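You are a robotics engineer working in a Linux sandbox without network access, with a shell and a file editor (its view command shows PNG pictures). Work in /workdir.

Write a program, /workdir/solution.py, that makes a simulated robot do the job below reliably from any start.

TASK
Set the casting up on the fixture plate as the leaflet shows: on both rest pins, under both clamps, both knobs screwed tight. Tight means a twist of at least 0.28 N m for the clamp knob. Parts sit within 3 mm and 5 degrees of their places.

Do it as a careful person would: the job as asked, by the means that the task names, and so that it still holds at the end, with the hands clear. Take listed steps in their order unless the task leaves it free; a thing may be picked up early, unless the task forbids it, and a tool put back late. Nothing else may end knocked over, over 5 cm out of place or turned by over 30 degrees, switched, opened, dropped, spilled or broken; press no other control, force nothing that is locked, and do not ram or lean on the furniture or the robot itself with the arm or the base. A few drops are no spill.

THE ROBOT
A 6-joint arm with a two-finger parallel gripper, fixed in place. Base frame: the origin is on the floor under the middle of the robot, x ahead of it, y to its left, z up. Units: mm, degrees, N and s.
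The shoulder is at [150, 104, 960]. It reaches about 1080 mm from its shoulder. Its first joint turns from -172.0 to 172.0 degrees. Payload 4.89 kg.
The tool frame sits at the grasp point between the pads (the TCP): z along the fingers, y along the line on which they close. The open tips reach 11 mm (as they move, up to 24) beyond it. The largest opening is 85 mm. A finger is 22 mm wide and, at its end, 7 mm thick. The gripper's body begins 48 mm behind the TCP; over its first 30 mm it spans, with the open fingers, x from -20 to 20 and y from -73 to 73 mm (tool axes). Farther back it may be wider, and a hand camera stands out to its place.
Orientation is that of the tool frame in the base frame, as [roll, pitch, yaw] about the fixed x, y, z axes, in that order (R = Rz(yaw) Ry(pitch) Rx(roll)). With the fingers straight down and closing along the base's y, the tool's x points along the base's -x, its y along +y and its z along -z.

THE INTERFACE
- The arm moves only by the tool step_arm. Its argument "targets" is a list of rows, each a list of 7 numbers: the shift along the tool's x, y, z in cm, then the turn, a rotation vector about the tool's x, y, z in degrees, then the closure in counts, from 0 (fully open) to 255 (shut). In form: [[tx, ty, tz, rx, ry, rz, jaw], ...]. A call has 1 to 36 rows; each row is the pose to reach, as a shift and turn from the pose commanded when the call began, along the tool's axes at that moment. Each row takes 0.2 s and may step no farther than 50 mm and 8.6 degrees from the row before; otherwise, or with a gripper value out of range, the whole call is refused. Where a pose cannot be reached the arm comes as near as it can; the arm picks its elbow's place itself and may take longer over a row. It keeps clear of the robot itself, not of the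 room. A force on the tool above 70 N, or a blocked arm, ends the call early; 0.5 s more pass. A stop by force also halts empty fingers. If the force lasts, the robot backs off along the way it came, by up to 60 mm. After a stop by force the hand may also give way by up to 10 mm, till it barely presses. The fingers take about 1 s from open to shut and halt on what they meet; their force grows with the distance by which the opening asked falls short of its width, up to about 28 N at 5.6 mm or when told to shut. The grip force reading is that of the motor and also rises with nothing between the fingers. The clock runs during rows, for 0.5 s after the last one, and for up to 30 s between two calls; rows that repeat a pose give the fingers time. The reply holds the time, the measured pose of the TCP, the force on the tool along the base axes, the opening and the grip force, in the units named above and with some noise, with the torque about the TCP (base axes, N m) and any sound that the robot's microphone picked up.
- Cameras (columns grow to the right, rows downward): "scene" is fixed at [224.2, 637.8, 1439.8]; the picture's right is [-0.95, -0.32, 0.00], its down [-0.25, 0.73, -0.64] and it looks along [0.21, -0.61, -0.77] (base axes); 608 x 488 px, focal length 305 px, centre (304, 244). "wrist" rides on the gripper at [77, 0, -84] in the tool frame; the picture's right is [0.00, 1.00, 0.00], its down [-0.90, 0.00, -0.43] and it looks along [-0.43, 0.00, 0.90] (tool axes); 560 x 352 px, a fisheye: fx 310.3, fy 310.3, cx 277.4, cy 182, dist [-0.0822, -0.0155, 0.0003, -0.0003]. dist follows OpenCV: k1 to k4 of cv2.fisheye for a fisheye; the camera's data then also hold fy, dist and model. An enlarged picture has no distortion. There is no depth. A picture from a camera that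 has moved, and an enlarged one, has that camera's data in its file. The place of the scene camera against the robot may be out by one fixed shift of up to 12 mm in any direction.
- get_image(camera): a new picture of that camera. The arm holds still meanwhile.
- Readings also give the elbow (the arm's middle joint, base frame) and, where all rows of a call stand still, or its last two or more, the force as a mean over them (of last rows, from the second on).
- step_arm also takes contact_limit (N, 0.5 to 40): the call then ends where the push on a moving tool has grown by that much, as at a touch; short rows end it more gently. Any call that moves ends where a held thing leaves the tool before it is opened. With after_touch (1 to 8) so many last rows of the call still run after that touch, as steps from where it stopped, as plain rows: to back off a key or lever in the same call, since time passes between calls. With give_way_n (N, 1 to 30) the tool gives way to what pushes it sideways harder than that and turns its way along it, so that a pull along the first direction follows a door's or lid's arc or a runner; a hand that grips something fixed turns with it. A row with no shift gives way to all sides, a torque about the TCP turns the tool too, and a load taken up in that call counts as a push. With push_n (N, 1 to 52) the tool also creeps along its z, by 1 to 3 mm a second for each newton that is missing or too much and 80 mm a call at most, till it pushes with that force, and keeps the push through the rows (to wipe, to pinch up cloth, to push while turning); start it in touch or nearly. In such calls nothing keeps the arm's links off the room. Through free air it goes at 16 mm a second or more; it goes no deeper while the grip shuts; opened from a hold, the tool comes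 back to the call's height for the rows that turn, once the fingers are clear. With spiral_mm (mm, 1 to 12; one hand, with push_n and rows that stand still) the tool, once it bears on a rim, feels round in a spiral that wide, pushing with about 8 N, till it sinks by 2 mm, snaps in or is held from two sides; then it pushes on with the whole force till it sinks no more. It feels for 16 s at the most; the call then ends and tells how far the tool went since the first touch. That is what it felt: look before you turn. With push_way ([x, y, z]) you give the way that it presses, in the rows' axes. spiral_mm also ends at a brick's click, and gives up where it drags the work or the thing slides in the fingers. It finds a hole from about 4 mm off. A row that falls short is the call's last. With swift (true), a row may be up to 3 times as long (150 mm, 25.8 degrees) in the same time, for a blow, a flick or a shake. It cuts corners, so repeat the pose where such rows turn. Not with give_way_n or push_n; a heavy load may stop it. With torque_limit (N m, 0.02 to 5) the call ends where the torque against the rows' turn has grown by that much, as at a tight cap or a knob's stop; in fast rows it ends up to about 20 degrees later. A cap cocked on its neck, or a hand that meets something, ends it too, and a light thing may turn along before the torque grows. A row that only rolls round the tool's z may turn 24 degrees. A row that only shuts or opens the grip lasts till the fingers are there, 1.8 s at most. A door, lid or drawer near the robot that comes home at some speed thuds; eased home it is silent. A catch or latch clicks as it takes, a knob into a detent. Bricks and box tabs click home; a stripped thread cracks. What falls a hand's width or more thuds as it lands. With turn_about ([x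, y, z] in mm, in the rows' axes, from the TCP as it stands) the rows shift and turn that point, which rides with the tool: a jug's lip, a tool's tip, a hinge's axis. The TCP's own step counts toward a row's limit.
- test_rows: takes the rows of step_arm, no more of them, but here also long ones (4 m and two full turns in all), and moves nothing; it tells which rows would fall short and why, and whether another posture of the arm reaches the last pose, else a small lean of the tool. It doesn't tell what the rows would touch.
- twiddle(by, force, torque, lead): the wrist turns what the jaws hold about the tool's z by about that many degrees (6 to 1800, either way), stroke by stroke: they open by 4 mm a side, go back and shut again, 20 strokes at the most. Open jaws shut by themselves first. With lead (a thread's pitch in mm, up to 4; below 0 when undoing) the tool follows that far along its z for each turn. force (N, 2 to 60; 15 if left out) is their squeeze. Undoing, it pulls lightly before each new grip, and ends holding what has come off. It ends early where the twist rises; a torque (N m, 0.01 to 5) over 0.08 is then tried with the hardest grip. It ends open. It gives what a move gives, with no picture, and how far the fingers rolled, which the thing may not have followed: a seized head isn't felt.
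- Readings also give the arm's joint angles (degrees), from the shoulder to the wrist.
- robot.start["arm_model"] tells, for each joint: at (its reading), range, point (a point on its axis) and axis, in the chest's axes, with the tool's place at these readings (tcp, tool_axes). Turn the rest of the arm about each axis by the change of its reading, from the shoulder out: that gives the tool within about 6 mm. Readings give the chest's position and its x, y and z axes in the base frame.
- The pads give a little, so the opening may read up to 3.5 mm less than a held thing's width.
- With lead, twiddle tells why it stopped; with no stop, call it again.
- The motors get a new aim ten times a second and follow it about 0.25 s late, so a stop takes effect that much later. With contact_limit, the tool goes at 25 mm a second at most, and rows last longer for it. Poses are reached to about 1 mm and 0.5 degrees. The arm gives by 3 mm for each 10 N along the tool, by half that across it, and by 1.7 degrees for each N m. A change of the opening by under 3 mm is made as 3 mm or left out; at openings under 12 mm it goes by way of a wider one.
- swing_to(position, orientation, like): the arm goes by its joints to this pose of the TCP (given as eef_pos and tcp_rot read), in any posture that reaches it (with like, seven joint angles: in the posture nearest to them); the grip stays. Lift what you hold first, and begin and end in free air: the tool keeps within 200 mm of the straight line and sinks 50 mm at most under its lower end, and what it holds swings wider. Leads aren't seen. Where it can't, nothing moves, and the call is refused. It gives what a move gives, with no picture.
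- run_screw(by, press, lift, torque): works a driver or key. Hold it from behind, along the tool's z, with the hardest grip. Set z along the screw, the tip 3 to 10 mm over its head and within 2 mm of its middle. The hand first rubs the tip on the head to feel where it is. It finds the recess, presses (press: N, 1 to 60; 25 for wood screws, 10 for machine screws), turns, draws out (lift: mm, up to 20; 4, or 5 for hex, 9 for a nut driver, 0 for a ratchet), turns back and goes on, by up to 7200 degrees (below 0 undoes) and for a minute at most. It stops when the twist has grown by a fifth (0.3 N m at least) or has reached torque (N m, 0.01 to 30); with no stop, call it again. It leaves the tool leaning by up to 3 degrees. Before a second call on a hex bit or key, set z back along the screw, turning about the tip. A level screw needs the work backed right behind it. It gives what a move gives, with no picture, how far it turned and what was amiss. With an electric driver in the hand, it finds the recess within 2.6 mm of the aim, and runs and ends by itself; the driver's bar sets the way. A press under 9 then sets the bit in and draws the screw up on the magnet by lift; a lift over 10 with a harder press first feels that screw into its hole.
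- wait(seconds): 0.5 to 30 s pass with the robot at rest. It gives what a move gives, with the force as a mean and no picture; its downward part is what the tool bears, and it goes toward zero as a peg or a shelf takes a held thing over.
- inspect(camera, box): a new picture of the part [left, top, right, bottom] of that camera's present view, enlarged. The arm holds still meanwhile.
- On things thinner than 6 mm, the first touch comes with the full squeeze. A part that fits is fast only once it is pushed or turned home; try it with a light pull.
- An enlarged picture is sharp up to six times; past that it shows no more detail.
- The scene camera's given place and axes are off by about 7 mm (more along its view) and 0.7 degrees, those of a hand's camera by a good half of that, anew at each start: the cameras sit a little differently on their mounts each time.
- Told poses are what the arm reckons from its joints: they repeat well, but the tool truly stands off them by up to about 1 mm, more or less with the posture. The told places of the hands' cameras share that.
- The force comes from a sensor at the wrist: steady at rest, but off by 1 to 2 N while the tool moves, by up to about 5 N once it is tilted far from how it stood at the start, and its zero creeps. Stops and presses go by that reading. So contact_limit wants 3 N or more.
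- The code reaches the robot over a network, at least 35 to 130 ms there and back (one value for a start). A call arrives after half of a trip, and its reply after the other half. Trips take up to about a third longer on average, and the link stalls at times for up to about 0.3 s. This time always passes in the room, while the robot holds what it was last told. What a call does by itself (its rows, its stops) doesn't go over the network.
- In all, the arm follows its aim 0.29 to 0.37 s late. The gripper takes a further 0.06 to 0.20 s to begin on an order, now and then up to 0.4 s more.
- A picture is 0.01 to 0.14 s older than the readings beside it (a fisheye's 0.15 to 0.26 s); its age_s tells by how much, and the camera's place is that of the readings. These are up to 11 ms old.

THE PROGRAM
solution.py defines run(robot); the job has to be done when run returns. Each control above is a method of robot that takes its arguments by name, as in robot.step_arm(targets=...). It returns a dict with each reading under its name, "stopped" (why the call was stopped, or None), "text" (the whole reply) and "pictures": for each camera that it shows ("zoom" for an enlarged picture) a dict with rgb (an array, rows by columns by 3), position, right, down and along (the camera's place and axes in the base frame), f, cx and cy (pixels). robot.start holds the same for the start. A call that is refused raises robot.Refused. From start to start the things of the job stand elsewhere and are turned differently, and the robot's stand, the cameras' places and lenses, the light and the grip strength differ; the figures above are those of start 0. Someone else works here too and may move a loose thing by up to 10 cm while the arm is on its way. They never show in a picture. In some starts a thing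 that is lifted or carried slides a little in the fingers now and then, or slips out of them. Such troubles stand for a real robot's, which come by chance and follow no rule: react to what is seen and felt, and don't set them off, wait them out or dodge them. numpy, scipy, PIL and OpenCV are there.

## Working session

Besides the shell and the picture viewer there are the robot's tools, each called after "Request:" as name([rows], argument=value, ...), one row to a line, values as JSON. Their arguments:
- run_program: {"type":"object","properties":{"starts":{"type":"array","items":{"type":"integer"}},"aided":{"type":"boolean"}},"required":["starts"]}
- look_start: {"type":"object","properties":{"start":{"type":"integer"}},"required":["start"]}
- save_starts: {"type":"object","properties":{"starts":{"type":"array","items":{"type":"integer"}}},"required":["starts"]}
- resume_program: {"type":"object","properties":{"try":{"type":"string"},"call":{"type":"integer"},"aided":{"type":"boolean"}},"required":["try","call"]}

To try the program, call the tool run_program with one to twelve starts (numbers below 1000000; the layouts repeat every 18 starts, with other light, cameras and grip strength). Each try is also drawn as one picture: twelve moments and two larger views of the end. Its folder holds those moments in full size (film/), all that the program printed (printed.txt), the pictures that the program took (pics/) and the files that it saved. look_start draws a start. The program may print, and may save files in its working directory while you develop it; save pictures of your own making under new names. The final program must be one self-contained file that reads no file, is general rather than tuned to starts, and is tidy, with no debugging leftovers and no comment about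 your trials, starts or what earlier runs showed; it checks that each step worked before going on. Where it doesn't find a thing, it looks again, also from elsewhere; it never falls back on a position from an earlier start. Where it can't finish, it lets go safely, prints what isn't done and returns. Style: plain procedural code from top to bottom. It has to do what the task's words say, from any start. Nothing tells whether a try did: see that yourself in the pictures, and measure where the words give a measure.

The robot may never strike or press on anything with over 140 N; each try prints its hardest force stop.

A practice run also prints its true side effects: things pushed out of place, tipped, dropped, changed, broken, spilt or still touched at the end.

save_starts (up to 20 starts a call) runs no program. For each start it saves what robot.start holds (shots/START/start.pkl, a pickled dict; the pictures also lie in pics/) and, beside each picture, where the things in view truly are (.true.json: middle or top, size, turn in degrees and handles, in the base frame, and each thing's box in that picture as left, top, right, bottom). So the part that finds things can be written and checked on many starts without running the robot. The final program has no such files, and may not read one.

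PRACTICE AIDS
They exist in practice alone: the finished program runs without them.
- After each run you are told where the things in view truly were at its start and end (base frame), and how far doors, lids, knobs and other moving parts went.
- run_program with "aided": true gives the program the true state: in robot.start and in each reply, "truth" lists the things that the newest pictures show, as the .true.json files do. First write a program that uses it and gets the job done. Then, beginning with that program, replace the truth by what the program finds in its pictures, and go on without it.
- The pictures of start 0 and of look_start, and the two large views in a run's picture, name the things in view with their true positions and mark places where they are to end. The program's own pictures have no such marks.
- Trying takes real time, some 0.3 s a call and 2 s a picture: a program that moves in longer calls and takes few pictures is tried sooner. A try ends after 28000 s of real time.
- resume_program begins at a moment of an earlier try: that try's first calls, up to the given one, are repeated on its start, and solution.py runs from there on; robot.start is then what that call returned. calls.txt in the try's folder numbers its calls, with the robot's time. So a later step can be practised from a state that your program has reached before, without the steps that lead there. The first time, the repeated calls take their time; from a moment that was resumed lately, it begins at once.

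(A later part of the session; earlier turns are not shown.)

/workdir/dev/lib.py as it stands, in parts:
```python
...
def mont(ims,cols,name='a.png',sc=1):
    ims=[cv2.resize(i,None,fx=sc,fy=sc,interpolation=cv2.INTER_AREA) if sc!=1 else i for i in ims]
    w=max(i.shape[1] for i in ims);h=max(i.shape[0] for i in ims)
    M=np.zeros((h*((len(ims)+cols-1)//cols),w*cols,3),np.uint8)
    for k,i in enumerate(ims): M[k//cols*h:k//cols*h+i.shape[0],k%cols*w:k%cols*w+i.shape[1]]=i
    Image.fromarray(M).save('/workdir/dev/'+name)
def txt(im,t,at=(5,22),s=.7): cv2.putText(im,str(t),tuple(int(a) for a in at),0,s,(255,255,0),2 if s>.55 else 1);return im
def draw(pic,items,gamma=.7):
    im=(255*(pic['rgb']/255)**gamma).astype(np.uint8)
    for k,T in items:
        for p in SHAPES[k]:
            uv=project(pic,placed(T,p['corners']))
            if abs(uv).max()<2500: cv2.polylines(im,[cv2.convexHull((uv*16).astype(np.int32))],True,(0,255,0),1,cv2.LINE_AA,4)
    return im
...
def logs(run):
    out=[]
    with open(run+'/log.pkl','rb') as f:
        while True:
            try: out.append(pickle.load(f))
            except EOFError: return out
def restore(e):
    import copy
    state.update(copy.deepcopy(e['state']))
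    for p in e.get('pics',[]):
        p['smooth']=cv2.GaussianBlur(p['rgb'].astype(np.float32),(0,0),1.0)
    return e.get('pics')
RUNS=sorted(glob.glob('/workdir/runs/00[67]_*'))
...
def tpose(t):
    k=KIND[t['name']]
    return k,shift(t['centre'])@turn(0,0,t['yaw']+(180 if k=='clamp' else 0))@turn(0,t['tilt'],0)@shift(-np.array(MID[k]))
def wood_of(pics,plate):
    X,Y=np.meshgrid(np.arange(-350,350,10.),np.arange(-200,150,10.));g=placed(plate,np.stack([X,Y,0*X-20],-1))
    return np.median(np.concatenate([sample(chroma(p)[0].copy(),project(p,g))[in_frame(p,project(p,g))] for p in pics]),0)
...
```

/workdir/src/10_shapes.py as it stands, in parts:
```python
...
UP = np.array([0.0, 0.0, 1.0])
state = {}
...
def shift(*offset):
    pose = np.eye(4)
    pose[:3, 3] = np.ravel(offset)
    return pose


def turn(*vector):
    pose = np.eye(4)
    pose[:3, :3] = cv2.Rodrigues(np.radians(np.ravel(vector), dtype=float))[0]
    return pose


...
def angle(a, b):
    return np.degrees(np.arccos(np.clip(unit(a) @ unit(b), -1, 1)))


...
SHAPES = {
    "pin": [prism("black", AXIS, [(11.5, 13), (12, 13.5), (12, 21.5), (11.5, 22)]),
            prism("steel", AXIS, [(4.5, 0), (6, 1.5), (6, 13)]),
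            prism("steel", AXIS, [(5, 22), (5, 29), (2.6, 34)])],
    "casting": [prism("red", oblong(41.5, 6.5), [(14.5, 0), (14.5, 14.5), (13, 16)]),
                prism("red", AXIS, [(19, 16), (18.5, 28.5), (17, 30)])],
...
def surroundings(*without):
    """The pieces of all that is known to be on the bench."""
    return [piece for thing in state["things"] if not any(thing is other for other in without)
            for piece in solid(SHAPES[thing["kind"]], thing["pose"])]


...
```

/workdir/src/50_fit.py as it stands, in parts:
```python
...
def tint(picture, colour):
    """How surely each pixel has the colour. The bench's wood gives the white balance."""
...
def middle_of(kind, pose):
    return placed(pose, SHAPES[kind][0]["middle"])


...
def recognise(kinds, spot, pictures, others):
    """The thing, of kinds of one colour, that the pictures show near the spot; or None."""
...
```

```bash
cd /workdir && cat src/30_camera.py src/40_plate.py
```

```text
# ----------------------------------------------------------------- cameras

def picture_from(reply, name, on_hand):
    picture = dict(reply["pictures"][name], on_hand=on_hand)
    axes = np.array([picture["right"], picture["down"], picture["along"]]).T
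    picture["told"] = shift(picture["position"])
    picture["told"][:3, :3] = Rotation.from_matrix(axes).as_matrix()
    picture["smooth"] = cv2.GaussianBlur(np.asarray(picture["rgb"], np.float32), (0, 0), 1.0)
    picture["fingers"] = fingers_now(state["tool"]) if on_hand else []
    return picture


def camera_pose(picture):
    return picture["told"] @ state["mount"] if picture["on_hand"] else picture["told"]


def project(picture, points):
    """The pixels at which points appear."""
    local = placed(inv(camera_pose(picture)), points)
    if picture.get("model") == "fisheye":
        aside = np.maximum(norm(local[..., :2], axis=-1), 1e-9)
        off_axis = np.minimum(np.arctan2(aside, local[..., 2]), 1.45)
        scale = off_axis * np.polyval([*picture["dist"][::-1], 1], off_axis ** 2) / aside
    else:
        scale = 1 / np.maximum(local[..., 2], 1)
    focal = [picture["f"], picture.get("fy", picture["f"])]
    return local[..., :2] * scale[..., None] * focal + [picture["cx"] - 0.5, picture["cy"] - 0.5]


def rays(picture, pixels):
    """The directions in which pixels look."""
    flat = (np.asarray(pixels) + 0.5 - [picture["cx"], picture["cy"]]) / picture["f"]
    if picture.get("model") == "fisheye":
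        angles = np.linspace(0, 1.45, 300)
        bent = angles * np.polyval([*picture["dist"][::-1], 1], angles ** 2)
        flat = unit(flat) * np.tan(np.interp(norm(flat, axis=-1, keepdims=True), bent, angles))
    return unit(np.insert(flat, 2, 1, axis=-1)) @ camera_pose(picture)[:3, :3].T


def on_level(picture, pixels, height):
    """The points at a height that pixels show."""
    eye, ways = camera_pose(picture)[:3, 3], rays(picture, pixels)
    return eye + ways * (height - eye[2]) / np.minimum(ways[..., 2:], -0.01)


def in_frame(picture, pixels, border=0):
    size = np.array(picture["smooth"].shape[1::-1])
    return np.all((pixels >= border) & (pixels <= size - 1 - border), axis=-1)


def sample(image, pixels):
    return cv2.remap(image, pixels.astype(np.float32), None, cv2.INTER_CUBIC, borderMode=cv2.BORDER_REPLICATE)


def wide_picture(robot):
    state["lens"] = picture_from(robot.get_image(camera="wrist"), "wrist", True)
    return state["lens"]


def close_picture(robot, point, radius):
    """An enlarged picture of the space round a point."""
    lens = dict(state["lens"], told=state["tool"] @ CAMERA)
    size = np.array(lens["smooth"].shape[1::-1])
    half = np.clip(lens["f"] * radius / norm(point - lens["told"][:3, 3]), 47, size[1] / 2)
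    middle = np.clip(project(lens, point), half, size - half)
    box = np.r_[middle - half, middle + half].round().astype(int).tolist()
    return picture_from(robot.inspect(camera="wrist", box=box), "zoom", True)


def viewpoint(point, distance, roll, tilt):
    """The tool pose whose camera looks at the point. At roll 0 the camera is on the robot's side."""
    inward = unit((state["shoulder"] - point) * [1, 1, 0])
    tool = frame(inward, -UP, point) @ turn(0, 0, roll) @ turn(0, tilt, 0)
    return tool @ shift(-placed(CAMERA, [0, 0, distance]))


def outline_mask(picture, pieces, scale=1.0):
    """The pixels that pieces cover, in the picture shrunk by scale."""
    mask = np.zeros([round(side * scale) for side in picture["smooth"].shape[:2]], np.uint8)
    for piece in pieces:
        pixels = (np.clip(project(picture, piece["corners"]), -1e4, 1e4) + 0.5) * scale - 0.5
        cv2.fillConvexPoly(mask, cv2.convexHull((pixels * 16).astype(np.int32)), 1, shift=4)
    return mask


# ------------------------------------------------------------------- plate

USUAL_BENCH_HEIGHT = 745


def plate_guesses(picture):
    """Places where a grey oblong of the plate's size lies on wood, the likeliest first."""
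    cell = 6
    steps = np.arange(-1100, 1100, cell)
    grid = np.stack(np.broadcast_arrays(steps[None], steps[:, None], state["bench"] + 15.0), axis=-1)
    pixels = project(picture, grid)
    red, green, blue = np.moveaxis(np.log(np.maximum(sample(picture["smooth"], pixels), 0) + 4), -1, 0)
    seen = in_frame(picture, pixels)
    wood = seen & (red - blue > 0.38) & (red - green > 0.03) & (red - green < 0.55)
    grey = seen & (abs(red - blue) < 0.38) & (abs(red - green) < 0.2)
    along, across = np.meshgrid(*[np.arange(-34, 35) * cell] * 2)
    scores = np.zeros(seen.shape)
    for heading in np.radians(np.arange(0, 180, 10)):
        x = abs(along * np.cos(heading) + across * np.sin(heading))
        y = abs(across * np.cos(heading) - along * np.sin(heading))
        outside = np.maximum(x - 130, y - 55)
        shares = [cv2.filter2D(mask.astype(np.float32), -1, (zone / zone.sum()).astype(np.float32))
                  for mask, zone in ((grey, outside < -5), (wood, (outside > 12) & (outside < 50)))]
        scores = np.maximum(scores, shares[0] * shares[1])
    distance = norm(grid[..., :2] - state["shoulder"][:2], axis=-1)
    scores[(distance < 350) | (distance > 950)] = 0
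    guesses = []
    while len(guesses) < 3 and scores.max() > 0.25:
        guesses.append(grid.reshape(-1, 3)[scores.argmax()])
        scores[norm(grid - guesses[-1], axis=-1) < 150] = 0
    return guesses


def plate_by_holes(picture):
    """The plate's pose from the pattern of its holes, or None."""
    grey = picture["smooth"].mean(2)
    eye, height = camera_pose(picture)[:3, 3], state["bench"] + PLATE_THICKNESS
    size = int(18 * picture["f"] / (eye[2] - height)) | 1
    around = cv2.morphologyEx(grey, cv2.MORPH_CLOSE, cv2.getStructuringElement(cv2.MORPH_ELLIPSE, (size, size)))
    _, _, stats, middles = cv2.connectedComponentsWithStats((grey < 0.78 * around).astype(np.uint8))
    round_spots = (stats[:, 4] > 0.55 * stats[:, 2] * stats[:, 3]) & (stats[:, 4] > 0.03 * size ** 2)
    spots = on_level(picture, middles[round_spots & (stats[:, 4] < size ** 2)], height)[:, :2] @ [1, 1j]
    pattern = HOLES[:, :2] @ [1, 1j]
    best, most = None, 10
    for a in spots:
        for b in spots[abs(abs(spots - a) / 76 - 1) < 0.3]:
            for column in np.unique(HOLES[:, 0]):
                misses = abs(((a + b) / 2 + (pattern - column) * (b - a) / 76j)[:, None] - spots)
                met = misses.min(1) < 3.5
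                if met.sum() > most:
                    best, most = np.polyfit(pattern[met], spots[misses.argmin(1)[met]], 1), met.sum()
    if best is None:
        return None
    middle = eye + ([best[1].real, best[1].imag, height] - eye) / abs(best[0])
    pose = shift(middle) @ turn(0, 0, np.angle(best[0], deg=True))
    return pose if pose[:3, 1] @ (middle - state["shoulder"]) > 0 else pose @ turn(0, 0, 180)


def hole_sightings(picture, plate, search):
    """The plate's holes whose rims show clearly, and the pixels of their middles."""
    ways = np.linspace(0, 2 * np.pi, 32, endpoint=False)
    ring = np.c_[np.cos(ways), np.sin(ways), np.zeros(32)]
    holes, pixels = [], []
    for hole in HOLES:
        brass = hole[1] == 0 and hole[0] != 0
        radius = 10 if brass else 4.5
        radii = radius + np.arange(-search, search, 0.05)
        spokes = project(picture, placed(plate, hole + ring[:, None] * radii[:, None]))
        values = sample(picture["smooth"], spokes) @ ([-1, 0, 1] if brass else [1, 1, 1])
        rim = radii[np.gradient(cv2.blur(values, (7, 1)), axis=1).argmax(1)]
        circle = np.linalg.lstsq(ring + UP, rim, rcond=None)[0]
        if (in_frame(picture, spokes).all() and abs(circle[2] - radius) < 0.25 * search
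                and np.std((ring + UP) @ circle - rim) < 0.11 * search):
            holes.append(hole)
            pixels.append(project(picture, placed(plate, hole + circle * [1, 1, 0])))
    return np.reshape(holes, (-1, 3)), np.reshape(pixels, (-1, 2))


def find_plate(robot):
    """Looks for the plate where the scene camera suggests it, and then all round the robot."""
    ahead = unit((state["tool"][:3, 3] - state["shoulder"]) * [1, 1, 0])
    for heading in (None, None, 0, 45, 90, -45, -90):
        if heading is None:
            guesses = plate_guesses(picture_from(robot.get_image(camera="scene"), "scene", False))
        else:
            guesses = [placed(turn(0, 0, heading), 650 * ahead) + state["bench"] * UP]
        for guess in guesses:
            for _ in range(2):
                views = [viewpoint(guess, 450, 0, tilt) for tilt in (0, -8, -16, -24)]
                views = [view for view in views if reachable(view)]
                if not views or move(robot, views[0], 40):
                    break
                note(robot.wait(seconds=0.5))
                plate = plate_by_holes(close_picture(robot, guess, 175))
                if plate is not None:
                    return plate
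                nearby = plate_guesses(wide_picture(robot))
                if not nearby:
                    break
                guess = nearby[0]
    raise Setback("the fixture plate wasn't found")


def calibrate(robot, plate):
    """Finds the plate's pose together with the way the hand's camera sits on its mount."""
    middle = plate["pose"][:3, 3]
    pictures = []
    for roll, tilt in ((-60, 20), (-130, 0), (0, -15), (65, 0), (135, 15)):
        views = [viewpoint(middle, distance, roll, tilt * share)
                 for distance in (270, 240) for share in (1, 0.5, 0)]
        for view in [view for view in views if reachable(view)][:1]:
            travel(robot, view)
            pictures.append(close_picture(robot, middle, 125))
    keep("calib", pics=pictures)  # DEBUG
    first_guess = plate["pose"]

    def misfit(values):
        state["mount"] = nudged(np.eye(4), values[:6])
        plate["pose"] = nudged(first_guess, np.insert(values[6:], 3, [0, 0]))
        return np.concatenate([(project(picture, placed(plate["pose"], holes)) - pixels).ravel()
                               for picture, holes, pixels in sightings]
                              + [values[:6] / [20, 20, 20, 2, 2, 2], values[6:] / 100])

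    own_poses = [(picture, plate_by_holes(picture)) for picture in pictures]
    sightings = [(picture, *hole_sightings(picture, pose, 2)) for picture, pose in own_poses if pose is not None]
    values = least_squares(misfit, np.zeros(10), loss="soft_l1", f_scale=0.3).x
    misfit(values)
    sightings = [(picture, *hole_sightings(picture, plate["pose"], 1.6)) for picture in pictures]
    errors = misfit(least_squares(misfit, values, loss="soft_l1", f_scale=0.3).x)
    debug("calibration", difference(state["mount"], np.eye(4)), plate["pose"][:3, 3], [len(s[1]) for s in sightings], errors.std())  # DEBUG
    if sum(len(holes) >= 6 for _, holes, _ in sightings) < 3 or np.median(abs(errors)) > 0.8:
        raise Setback("the plate's holes weren't seen clearly")
    state["bench"] = plate["pose"][2, 3] - PLATE_THICKNESS
```

```bash
cd /workdir && cat src/50_fit.py dev/dbg.py dev/run_data.py dev/lib.py dev/t_fit.py dev/cat.py
```

```text
# ------------------------------------------------- fitting shapes to pictures

def chroma(picture):
    """Each pixel's red and blue against its green, and its brightness, as logarithms."""
    logs = np.log(picture["smooth"] + 4)
    return logs[..., [0, 2]] - logs[..., [1]], logs.max(2)


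def ramp(value, none, full):
    return np.clip((value - none) / (full - none), 0, 1).astype(np.float32)


def tint(picture, colour):
    """How surely each pixel has the colour. The bench's wood gives the white balance."""
    if "tints" not in picture:
        ratios, level = chroma(picture)
        red, blue = np.moveaxis(ratios - state["wood"], -1, 0)
        size = int(50 * picture["f"] / (camera_pose(picture)[2, 3] - state["bench"]))
        dip = cv2.morphologyEx(level, cv2.MORPH_CLOSE, np.ones((size, size), np.uint8)) - level
        neutral = ramp(blue - red, 0.1, 0.4)
        tints = {"blue": np.minimum(ramp(blue - red, 0.65, 1.0), ramp(-red, 0.24, 0.38)),
                 "red": np.minimum(ramp(red, 0.14, 0.28), ramp(red + blue, 0.2, 0.38)),
                 "orange": ramp(red - blue, 0.15, 0.4)}
        plain = 1 - np.max(list(tints.values()), axis=0)
        on_wood = 1 - outline_mask(picture, [p for p in surroundings() if p["colour"] in ("grey", "pale")])
        tints["black"] = plain * np.maximum(ramp(dip + 0.6 * neutral, 0.78, 1.12),
                                            on_wood * ramp(blue - red, 0.28, 0.42))
        tints["pale"] = plain * ramp(blue - red, 0.17, 0.32) * ramp(level - np.median(level), -0.6, -0.3)
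        picture["tints"] = tints
    return picture["tints"][colour]


def outline_points(picture, kind, pose, others):
    """Points on the visible outline of a thing: their places, pixels, outward ways and colours."""
    eye, pieces = camera_pose(picture)[:3, 3], solid(SHAPES[kind], pose)
    found = []
    for model, piece in zip(SHAPES[kind], pieces):
        edges = model["edges"] @ pose[:3, :3].T
        edges[:, 0] += pose[:3, 3]
        edges = edges[np.einsum("ijk,ik->ij", edges[:, 2:], edges[:, 0] - eye).prod(1) < 0]
        for other, margin in [(p, 0.2) for p in pieces if p is not piece] + [(p, 1) for p in others]:
            entry = ray_entry(other, eye, edges[:, 0], margin)
            edges = edges[np.isinf(entry) if other["colour"] == piece["colour"] else entry > 1]
        points = edges[:, 0]
        pixels = project(picture, points)
        ways = unit(project(picture, points + 0.1 * edges[:, 1]) - pixels) @ [[0, 1], [-1, 0]]
        outward = project(picture, points + 0.1 * (edges[:, 2] + edges[:, 3])) - pixels
        ways *= np.sign((ways * outward).sum(1, keepdims=True))
        seen = in_frame(picture, pixels, 4)
        if seen.any():
            found.append((points[seen], pixels[seen], ways[seen], piece["colour"]))
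    return found


def edge_offsets(picture, pixels, ways, colour, search):
    """How many pixels out along each way the colour ends; nan where no edge shows."""
    steps = np.arange(-search - 3, search + 3.1, 0.5)
    lines = pixels[:, None] + ways[:, None] * steps[:, None]
    values = np.maximum(sample(picture["smooth"], lines), 0)
    slope = norm(np.gradient(values, axis=1), axis=2)
    contrast = (slope / (norm(values, axis=2) + 25))[:, 5:-5]
    merit = np.sqrt(contrast) * (1 - 0.35 * (steps[5:-5] / search) ** 2)
    if colour != "steel":
        share = np.clip(sample(tint(picture, colour), lines), 0, 1)
        merit *= (0.15 + share[:, :-10]) * (1.3 - share[:, 10:])
    peaks = (slope[:, 5:-5] > slope[:, 4:-6]) & (slope[:, 5:-5] >= slope[:, 6:-4]) & (contrast > 0.012)
    index = (merit * peaks).argmax(1) + 5
    before, at, after = (slope[np.arange(len(index)), index + k] for k in (-1, 0, 1))
    offsets = steps[index] + 0.25 * (after - before) / np.maximum(2 * at - before - after, 1e-6)
    return np.where(peaks.any(1), offsets, np.nan)


def fit_outline(kind, pose, pictures, others, firmness, searches=(4, 3, 2, 1.2, 0.8)):
    """Shifts and turns a thing till its outline lies on the pictures' edges.

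    firmness is a 6 x 6 matrix that weighs any step away from the given pose.
    Returns the new pose and the share of the outline that the pictures bear out.
    """
    first, support = pose, 0.0
    extent = max(piece["radius"] + norm(piece["middle"]) for piece in SHAPES[kind]) + 10
    in_line = []
    for picture in pictures:
        eye = camera_pose(picture)[:3, 3]
        in_line.append([p for p in others + picture["fingers"]
                        if norm(np.cross(unit(pose[:3, 3] - eye), p["middle"] - eye)) < p["radius"] + extent])
    for search in searches:
        rows, misses, allowed = [], [], []
        for picture, near in zip(pictures, in_line):
            scale = picture["f"] / norm(pose[:3, 3] - camera_pose(picture)[:3, 3])
            for points, pixels, ways, colour in outline_points(picture, kind, pose, near):
                pull = ((project(picture, points[:, None] + 0.1 * np.eye(3)) - pixels[:, None])
                        * ways[:, None]).sum(2) * 10 / scale
                rows.append(np.c_[pull, np.radians(np.cross(points - pose[:3, 3], pull))])
                misses.append(edge_offsets(picture, pixels, ways, colour, max(search * scale, 2)) / scale)
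                allowed.append(np.full(len(points), max(0.35, 0.8 / scale)))
        if sum(map(len, rows)) < 12:
            return pose, 0.0
        rows, allowed = np.concatenate(rows), np.concatenate(allowed)
        misses = np.nan_to_num(np.concatenate(misses), nan=1e3)
        step = np.zeros(6)
        for spread in search * np.array([1, 0.7, 0.5, 0.35, 0.3]):
            weights = 1 / (1 + ((misses - rows @ step) / np.maximum(spread, allowed)) ** 2)
            step = np.linalg.lstsq(np.r_[rows * weights[:, None], firmness],
                                   np.r_[misses * weights, firmness @ difference(first, pose)], rcond=None)[0]
        pose, support = nudged(pose, step), np.mean(abs(misses - rows @ step) < allowed)
    return pose, support


def middle_of(kind, pose):
    return placed(pose, SHAPES[kind][0]["middle"])


def colour_gain(picture, colour, others, scale):
    """A shrunk picture that is positive where the colour shows and nothing known explains it."""
    known = outline_mask(picture, picture["fingers"] + [p for p in others if p["colour"] == colour], scale)
    share = cv2.resize(tint(picture, colour), known.shape[::-1], interpolation=cv2.INTER_AREA)
    return np.where(known, np.minimum(2 * share - 1, 0), 2 * share - 1)


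def main_mask(picture, kind, pose, scale=1.0):
    """The pixels covered by a thing's pieces of its main colour."""
    shape = [piece for piece in SHAPES[kind] if piece["colour"] == SHAPES[kind][0]["colour"]]
    return outline_mask(picture, solid(shape, pose), scale)


LEAN_WAYS = {"pin": (0,), "knob": (0, 30), "casting": (0, 90), "clamp": (0, 90, 180, 270)}
PIN_END_FOR_END = shift(0, 0, 35) @ turn(180, 0, 0)


def recognise(kinds, spot, pictures, others):
    """The thing, of kinds of one colour, that the pictures show near the spot; or None."""
    eyes = [camera_pose(picture)[:3, 3] for picture in pictures]
    scales = [norm(spot - eye) / picture["f"] for picture, eye in zip(pictures, eyes)]
    gains = [colour_gain(picture, SHAPES[kinds[0]][0]["colour"], others, scale)
             for picture, scale in zip(pictures, scales)]

    def covered(kind, pose):
        masks = [main_mask(picture, kind, pose, scale) for picture, scale in zip(pictures, scales)]
        return sum((mask * gain).sum() for mask, gain in zip(masks, gains)), sum(map(np.count_nonzero, masks))

    def centred(kind, rotation):
        pose = shift(spot - middle_of(kind, rotation)) @ rotation
        lines, levels = [0.02 * np.eye(3)], [0.02 * spot]
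        for picture, eye, scale, gain in zip(pictures, eyes, scales, gains):
            mask = main_mask(picture, kind, pose, scale).astype(np.float32)
            best = cv2.minMaxLoc(cv2.matchTemplate(np.pad(gain, 22), mask, cv2.TM_CCORR))[3]
            way = rays(picture, project(picture, spot) + (np.array(best) - 22) / scale)
            lines.append(np.eye(3) - np.outer(way, way))
            levels.append(lines[-1] @ eye)
        return shift(np.linalg.lstsq(np.vstack(lines), np.hstack(levels), rcond=None)[0] - spot) @ pose

    results = []
    for kind in kinds:
        starts = []
        for tilt in (0, 23, 45, 63, 90, 127, 155, 180):
            poses = [centred(kind, turn(0, 0, heading) @ turn(0, tilt, 0) @ turn(0, 0, way))
                     for way in LEAN_WAYS[kind][:4 if tilt % 180 else 1] for heading in range(0, 360, 15)]
            starts += sorted(poses, key=lambda pose: -covered(kind, pose)[0])[:2 if tilt % 180 else 1]
        starts = starts[:1] + sorted(starts[1:], key=lambda pose: -covered(kind, pose)[0])[:4]
        starts += [pose @ PIN_END_FOR_END for pose in starts if kind == "pin"]
        for start in starts:
            pose, support = fit_outline(kind, start, pictures, others, 0.03 * np.eye(6), (4, 3, 2, 2, 1.2, 0.8))
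            gain, area = covered(kind, pose)
            lowest = min(piece["corners"][:, 2].min() for piece in solid(SHAPES[kind], pose))
            if support > 0.55 and gain > 0.1 * area and lowest > state["bench"] - 4:
                results.append((support * gain ** 0.5, support, gain / area, {"kind": kind, "pose": pose}))
    state["results"] = results  # DEBUG
    return max(results, key=lambda result: result[0])[-1] if results else None


import pickle as _pk
np.set_printoptions(precision=2, suppress=True, linewidth=200)
LOG = []
def debug(*a):
    print("[%.0f]" % state["reply"].get("time", 0), *a, file=open("debug.txt", "a"))
def keep(tag, **k):
    def strip(v):
        if isinstance(v, dict): return {a: strip(b) for a, b in v.items() if a not in ("smooth", "tints")}
        if isinstance(v, (list, tuple)): return [strip(b) for b in v]
        return v.copy() if isinstance(v, np.ndarray) else v
    with open("log.pkl", "ab") as f:
        _pk.dump(dict(strip(k), tag=tag, state=strip({a: b for a, b in state.items() if a != "lens"})), f)
def run(robot):
    start = robot.start
    state.update(shoulder=np.add(start["chest position"], start["arm_model"]["point"][0]), bench=USUAL_BENCH_HEIGHT,
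                 mount=np.eye(4), held=None, things=[], opening=WIDE_OPEN)
    note(start)
    state["lens"] = picture_from(start, "wrist", True)
    plate = {"kind": "plate", "pose": find_plate(robot)}
    state["bench"] = plate["pose"][2, 3] - PLATE_THICKNESS
    debug(plate["pose"][:3, 3])
    state["things"].append(plate)
    calibrate(robot, plate)
    truth = {tuple(t["centre"]): t for t in start["truth"]}
    pics = []
    for x in (-230, 0, 230):
        p = placed(plate["pose"], [x, 60, -20])
        v = [v for v in [viewpoint(p, 450, 0, t) for t in (10, 5, 0, -5, -10, -15, -20, -25)] if reachable(v)][0]
        travel(robot, v)
        r = robot.get_image(camera="wrist")
        truth.update({tuple(t["centre"]): t for t in r["truth"]})
        pics.append(picture_from(r, "wrist", True))
    keep("wide", pics=pics, truth=list(truth.values()))
    for t in truth.values():
        if t["name"] == "leaflet":
            state["things"].append({"kind": "leaflet", "pose": shift(*t["centre"][:2], state["bench"]) @ turn(0, 0, t["yaw"]) @ shift(0, -96.5, 0)})
            debug("leaflet", difference(inv(plate["pose"]) @ state["things"][-1]["pose"], np.eye(4)))
    if len(state["things"]) == 1:
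        state["things"].append({"kind": "leaflet", "pose": plate["pose"] @ shift(-50, 180, -20)})
    for t in truth.values():
        if t["name"] == "leaflet": continue
        p = np.array(t["centre"])
        vs = [viewpoint(p, 230, r, ti) for r in range(-150, 151, 30) for ti in (-20, -5, 10)]
        vs = [v for v in vs if reachable(v) and gap(moving_solid(v), obstacles()) >= 30]
        pics = []; ways = []
        for k in range(2):
            vs.sort(key=lambda v: norm(difference(v, state["tool"])[3:]) + sum(10 * max(0, 50 - angle((v @ CAMERA)[:3, 2], w)) for w in ways))
            travel(robot, vs[0]); ways.append((vs[0] @ CAMERA)[:3, 2])
            pics.append(close_picture(robot, p, 75 if "cast" in t["name"] else 55))
        keep("close", pics=pics, truth=t)
import glob,pickle,json,sys,time
from PIL import Image
for _f in sorted(glob.glob('/workdir/src/[0-9]*.py')): exec(compile(open(_f).read(),_f,'exec'))
np.set_printoptions(precision=2,suppress=True,linewidth=200)
debug=print
def mont(ims,cols,name='a.png',sc=1):
    ims=[cv2.resize(i,None,fx=sc,fy=sc,interpolation=cv2.INTER_AREA) if sc!=1 else i for i in ims]
    w=max(i.shape[1] for i in ims);h=max(i.shape[0] for i in ims)
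    M=np.zeros((h*((len(ims)+cols-1)//cols),w*cols,3),np.uint8)
    for k,i in enumerate(ims): M[k//cols*h:k//cols*h+i.shape[0],k%cols*w:k%cols*w+i.shape[1]]=i
    Image.fromarray(M).save('/workdir/dev/'+name)
def txt(im,t,at=(5,22),s=.7): cv2.putText(im,str(t),tuple(int(a) for a in at),0,s,(255,255,0),2 if s>.55 else 1);return im
def draw(pic,items,gamma=.7):
    im=(255*(pic['rgb']/255)**gamma).astype(np.uint8)
    for k,T in items:
        for p in SHAPES[k]:
            uv=project(pic,placed(T,p['corners']))
            if abs(uv).max()<2500: cv2.polylines(im,[cv2.convexHull((uv*16).astype(np.int32))],True,(0,255,0),1,cv2.LINE_AA,4)
    return im
state.update(shoulder=np.array([60,0,960.]),bench=745,mount=np.eye(4),held=None,things=[])
def logs(run):
    out=[]
    with open(run+'/log.pkl','rb') as f:
        while True:
            try: out.append(pickle.load(f))
            except EOFError: return out
def restore(e):
    import copy
    state.update(copy.deepcopy(e['state']))
    for p in e.get('pics',[]):
        p['smooth']=cv2.GaussianBlur(p['rgb'].astype(np.float32),(0,0),1.0)
    return e.get('pics')
RUNS=sorted(glob.glob('/workdir/runs/00[67]_*'))
KIND={'bearing casting':'casting','rest pin':'pin','heel clamp':'clamp','clamp knob':'knob','leaflet':'leaflet'}
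MID={'casting':[0,0,15],'pin':[0,0,17],'clamp':[-3,0,18.5],'knob':[0,0,13.5],'leaflet':[0,96.5,133]}
def tpose(t):
    k=KIND[t['name']]
    return k,shift(t['centre'])@turn(0,0,t['yaw']+(180 if k=='clamp' else 0))@turn(0,t['tilt'],0)@shift(-np.array(MID[k]))
def wood_of(pics,plate):
    X,Y=np.meshgrid(np.arange(-350,350,10.),np.arange(-200,150,10.));g=placed(plate,np.stack([X,Y,0*X-20],-1))
    return np.median(np.concatenate([sample(chroma(p)[0].copy(),project(p,g))[in_frame(p,project(p,g))] for p in pics]),0)
def err(k,P,T):
    d=placed(P,MID[k])-placed(T,MID[k]);a=angle(P[:3,2],T[:3,2]) if k!='pin' else angle(P[:3,2],UP)-angle(T[:3,2],UP);x=inv(T)@P;y=np.degrees(np.arctan2(x[1,0],x[0,0]));per={'pin':1e-6,'knob':60,'casting':180,'clamp':360,'leaflet':360}[k]
    return np.r_[d,a,(y+per/2)%per-per/2]
from lib import *
from multiprocessing import Pool
cv2.setNumThreads(1)
def one(r):
    out=[];L=logs(r);e=[e for e in L if e['tag']=='wide'][0];pics=restore(e);plate=state['things'][0]['pose'];w=wood_of(pics,plate)
    for e in L:
        if e['tag']!='close':continue
        pics=restore(e);state['wood']=w;k,T=tpose(e['truth'])
        state['things']+=[{'kind':'rack','pose':plate@shift(-222,91,-20)},{'kind':'bar','pose':plate@shift(186.5,9,-20)@turn(0,0,90)}]
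        t=time.time();th=recognise(('pin','knob') if k in('pin','knob') else (k,),middle_of(k,T)+np.random.RandomState(1).randn(3)*4,pics,surroundings())
        R=sorted(state['results'],key=lambda x:-x[0])
        E=err(k,th['pose'],T) if th else np.full(5,99.)
        alt=[x[0]/R[0][0] for x in R if x[-1]['kind']!=k or abs(err(k,x[-1]['pose'],T)[3:]).max()>20]
        bad=not th or th['kind']!=k or abs(E[:3]).max()>2.6 or abs(E[3:]).max()>3 or (alt and alt[0]>.9) or R[0][1]<.8 or (k=='pin' and e['truth']['tilt'])
        out.append((k,E,R[0][1:3] if R else (0,0),time.time()-t,[txt(draw(p,[(th['kind'],th['pose'])] if th else []),r[-8:])[130:430,130:430] for p in pics] if bad else []))
        if bad: print(r[-8:],k,e['truth']['tilt'],th and th['kind'],E,np.array(R[0][1:3] if R else 0),np.array(alt[:1]))
    return out
O=sum(Pool(2).map(one,RUNS),[])
for k in MID:
    o=[x for x in O if x[0]==k]
    if o: print(k,len(o),np.median([abs(x[1]) for x in o],0),np.percentile([x[2] for x in o],[0,10,50],axis=0).T.ravel(),np.mean([x[3] for x in o]))
ims=sum([x[4] for x in O],[])
if ims: mont(ims[:18],6)
import sys,numpy as np
from PIL import Image,ImageDraw
out,cols=sys.argv[1],int(sys.argv[2]); fs=sys.argv[3:]
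sc=1
if fs[0].replace('.','').isdigit(): sc=float(fs[0]); fs=fs[1:]
ims=[Image.open(f).convert('RGB') for f in fs]
ims=[i.resize((int(i.width*sc),int(i.height*sc)),Image.LANCZOS) for i in ims]
w=max(i.width for i in ims);h=max(i.height for i in ims)
M=Image.new('RGB',(w*cols,h*((len(ims)+cols-1)//cols)))
for k,i in enumerate(ims):
    ImageDraw.Draw(i).text((3,3),fs[k].split('/')[-1],fill=(255,255,0))
    M.paste(i,(k%cols*w,k//cols*h))
M.save(out)
```

```bash
cd /workdir && ls runs | tail -30; ls runs/006_* | head -30; cd dev; export OMP_NUM_THREADS=1 OPENBLAS_NUM_THREADS=1; cat > t_wide0.py <<'E'
from lib import *
ims=[]
for r in RUNS[:6]:
    e=[e for e in logs(r) if e['tag']=='wide'][0];pics=restore(e)
    ims+=[txt(p['rgb'].copy(),r[-8:]) for p in pics]
mont(ims,3)
E
python t_wide0.py
```

```text
002_start1
003_start12
004_start12
005_start12
006_start10
006_start17
006_start4
007_start0
007_start1
007_start11
007_start13
007_start14
007_start16
007_start22
007_start5
007_start6
007_start7
007_start8
007_start9
runs/006_start10:
calls.txt
debug.txt
film
film.png
log.pkl
pics
printed.txt
solution.py

runs/006_start17:
calls.txt
debug.txt
film
film.png
log.pkl
pics
printed.txt
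solution.py

runs/006_start4:
calls.txt
debug.txt
film
film.png
log.pkl
pics
printed.txt
solution.py
```

View /workdir/dev/a.png

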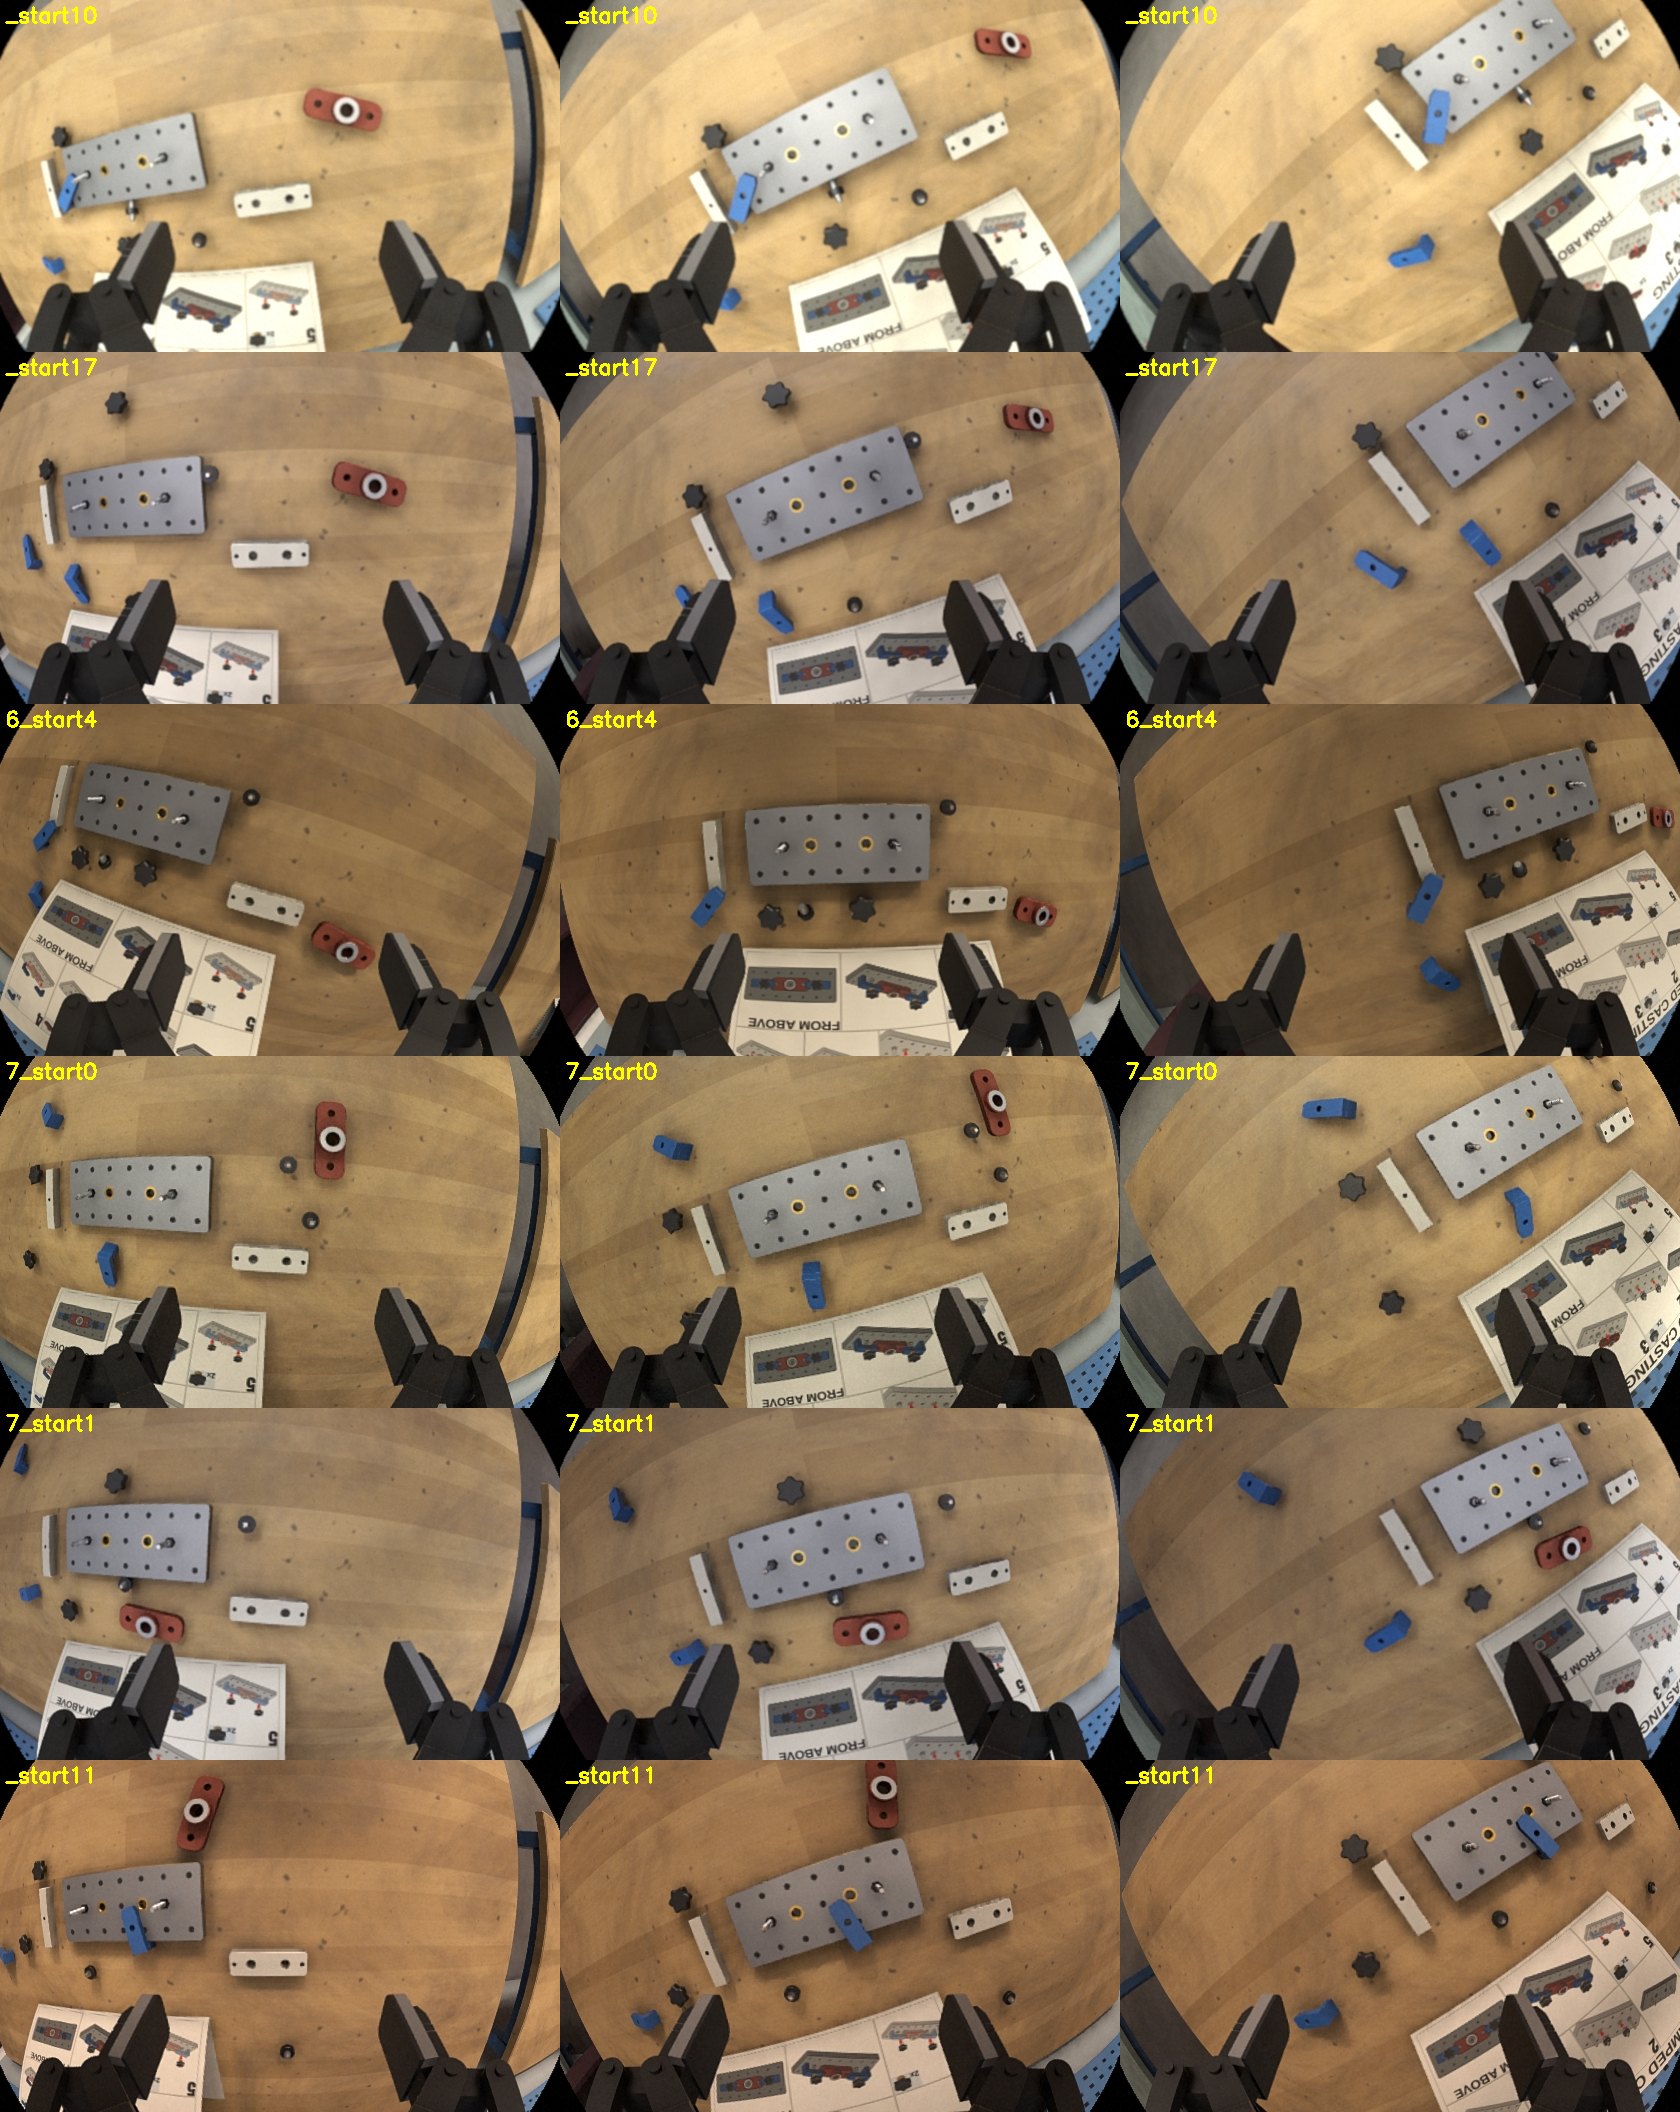

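```bash
cd /workdir/dev; export OMP_NUM_THREADS=1 OPENBLAS_NUM_THREADS=1; cat > t_pin.py <<'E'
from lib import *
ims=[]
for r in RUNS:
    L=logs(r);e=[e for e in L if e['tag']=='wide'][0];pics=restore(e);plate=state['things'][0]['pose'];w=wood_of(pics,plate)
    for e in L:
        if e['tag']!='close' or e['truth']['name']!='rest pin' or e['truth']['tilt']<5:continue
        pics=restore(e);state['wood']=w;k,T=tpose(e['truth'])
        state['things']+=[{'kind':'rack','pose':plate@shift(-222,91,-20)},{'kind':'bar','pose':plate@shift(186.5,9,-20)@turn(0,0,90)}]
        th=recognise(('pin','knob'),middle_of(k,T)+np.random.RandomState(1).randn(3)*4,pics,surroundings())
        print(r[-8:],e['truth']['tilt'],[(np.round(x[:3],2),x[3]['kind'],round(angle(x[3]['pose'][:3,2],UP))) for x in sorted(state['results'],key=lambda x:-x[0])[:4]])
        for p in pics:
            ims.append(txt(draw(p,[(th['kind'],th['pose'])] if th else [])[150:410,150:410].copy(),r[-8:]))
            ims.append(np.dstack([(255*tint(p,'black')).astype(np.uint8)]*3)[150:410,150:410])
mont(ims,4,sc=1.3)
E
python t_pin.py
```

```text
_start10 63 []
6_start4 127 [(array([22.75,  0.87,  0.71]), 'pin', 127), (array([21.55,  0.82,  0.7 ]), 'pin', 127), (array([17.36,  0.66,  0.69]), 'pin', 44)]
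_start14 127 []
_start22 127 []
```

View /workdir/dev/a.png

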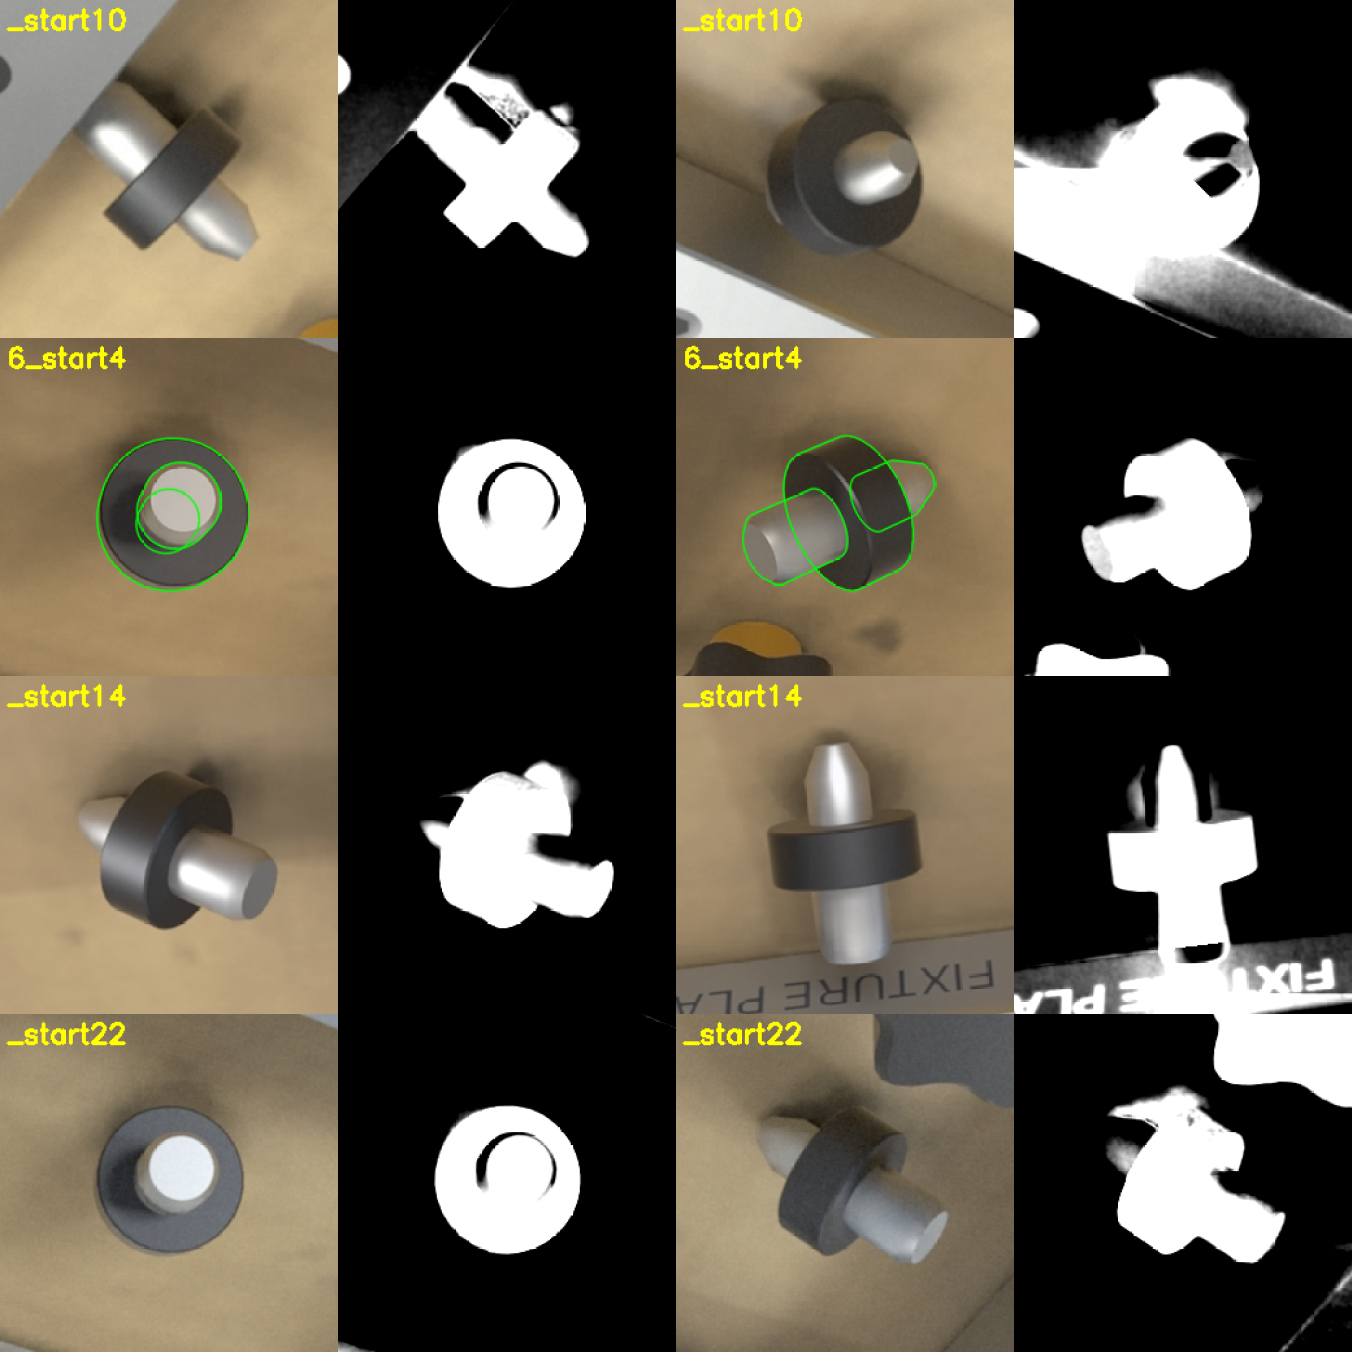

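```bash
cd /workdir/dev; export OMP_NUM_THREADS=1 OPENBLAS_NUM_THREADS=1; python - <<'E'
import re
p='/workdir/src/50_fit.py';s=open(p).read()
s=s.replace('''    """The pixels covered by a thing's pieces of its main colour."""
    shape = [piece for piece in SHAPES[kind] if piece["colour"] == SHAPES[kind][0]["colour"]]''','''    """The pixels at which a thing shows its main colour; steel passes for black."""
    shape = [piece for piece in SHAPES[kind] if piece["colour"] != "orange"]''')
open(p,'w').write(s)
E
python t_pin.py
```

```text
_start10 63 []
6_start4 127 [(array([22.89,  0.87,  0.61]), 'pin', 127), (array([22.84,  0.87,  0.61]), 'pin', 127), (array([22.71,  0.86,  0.61]), 'pin', 127), (array([17.65,  0.68,  0.6 ]), 'pin', 44)]
_start14 127 []
_start22 127 []
```

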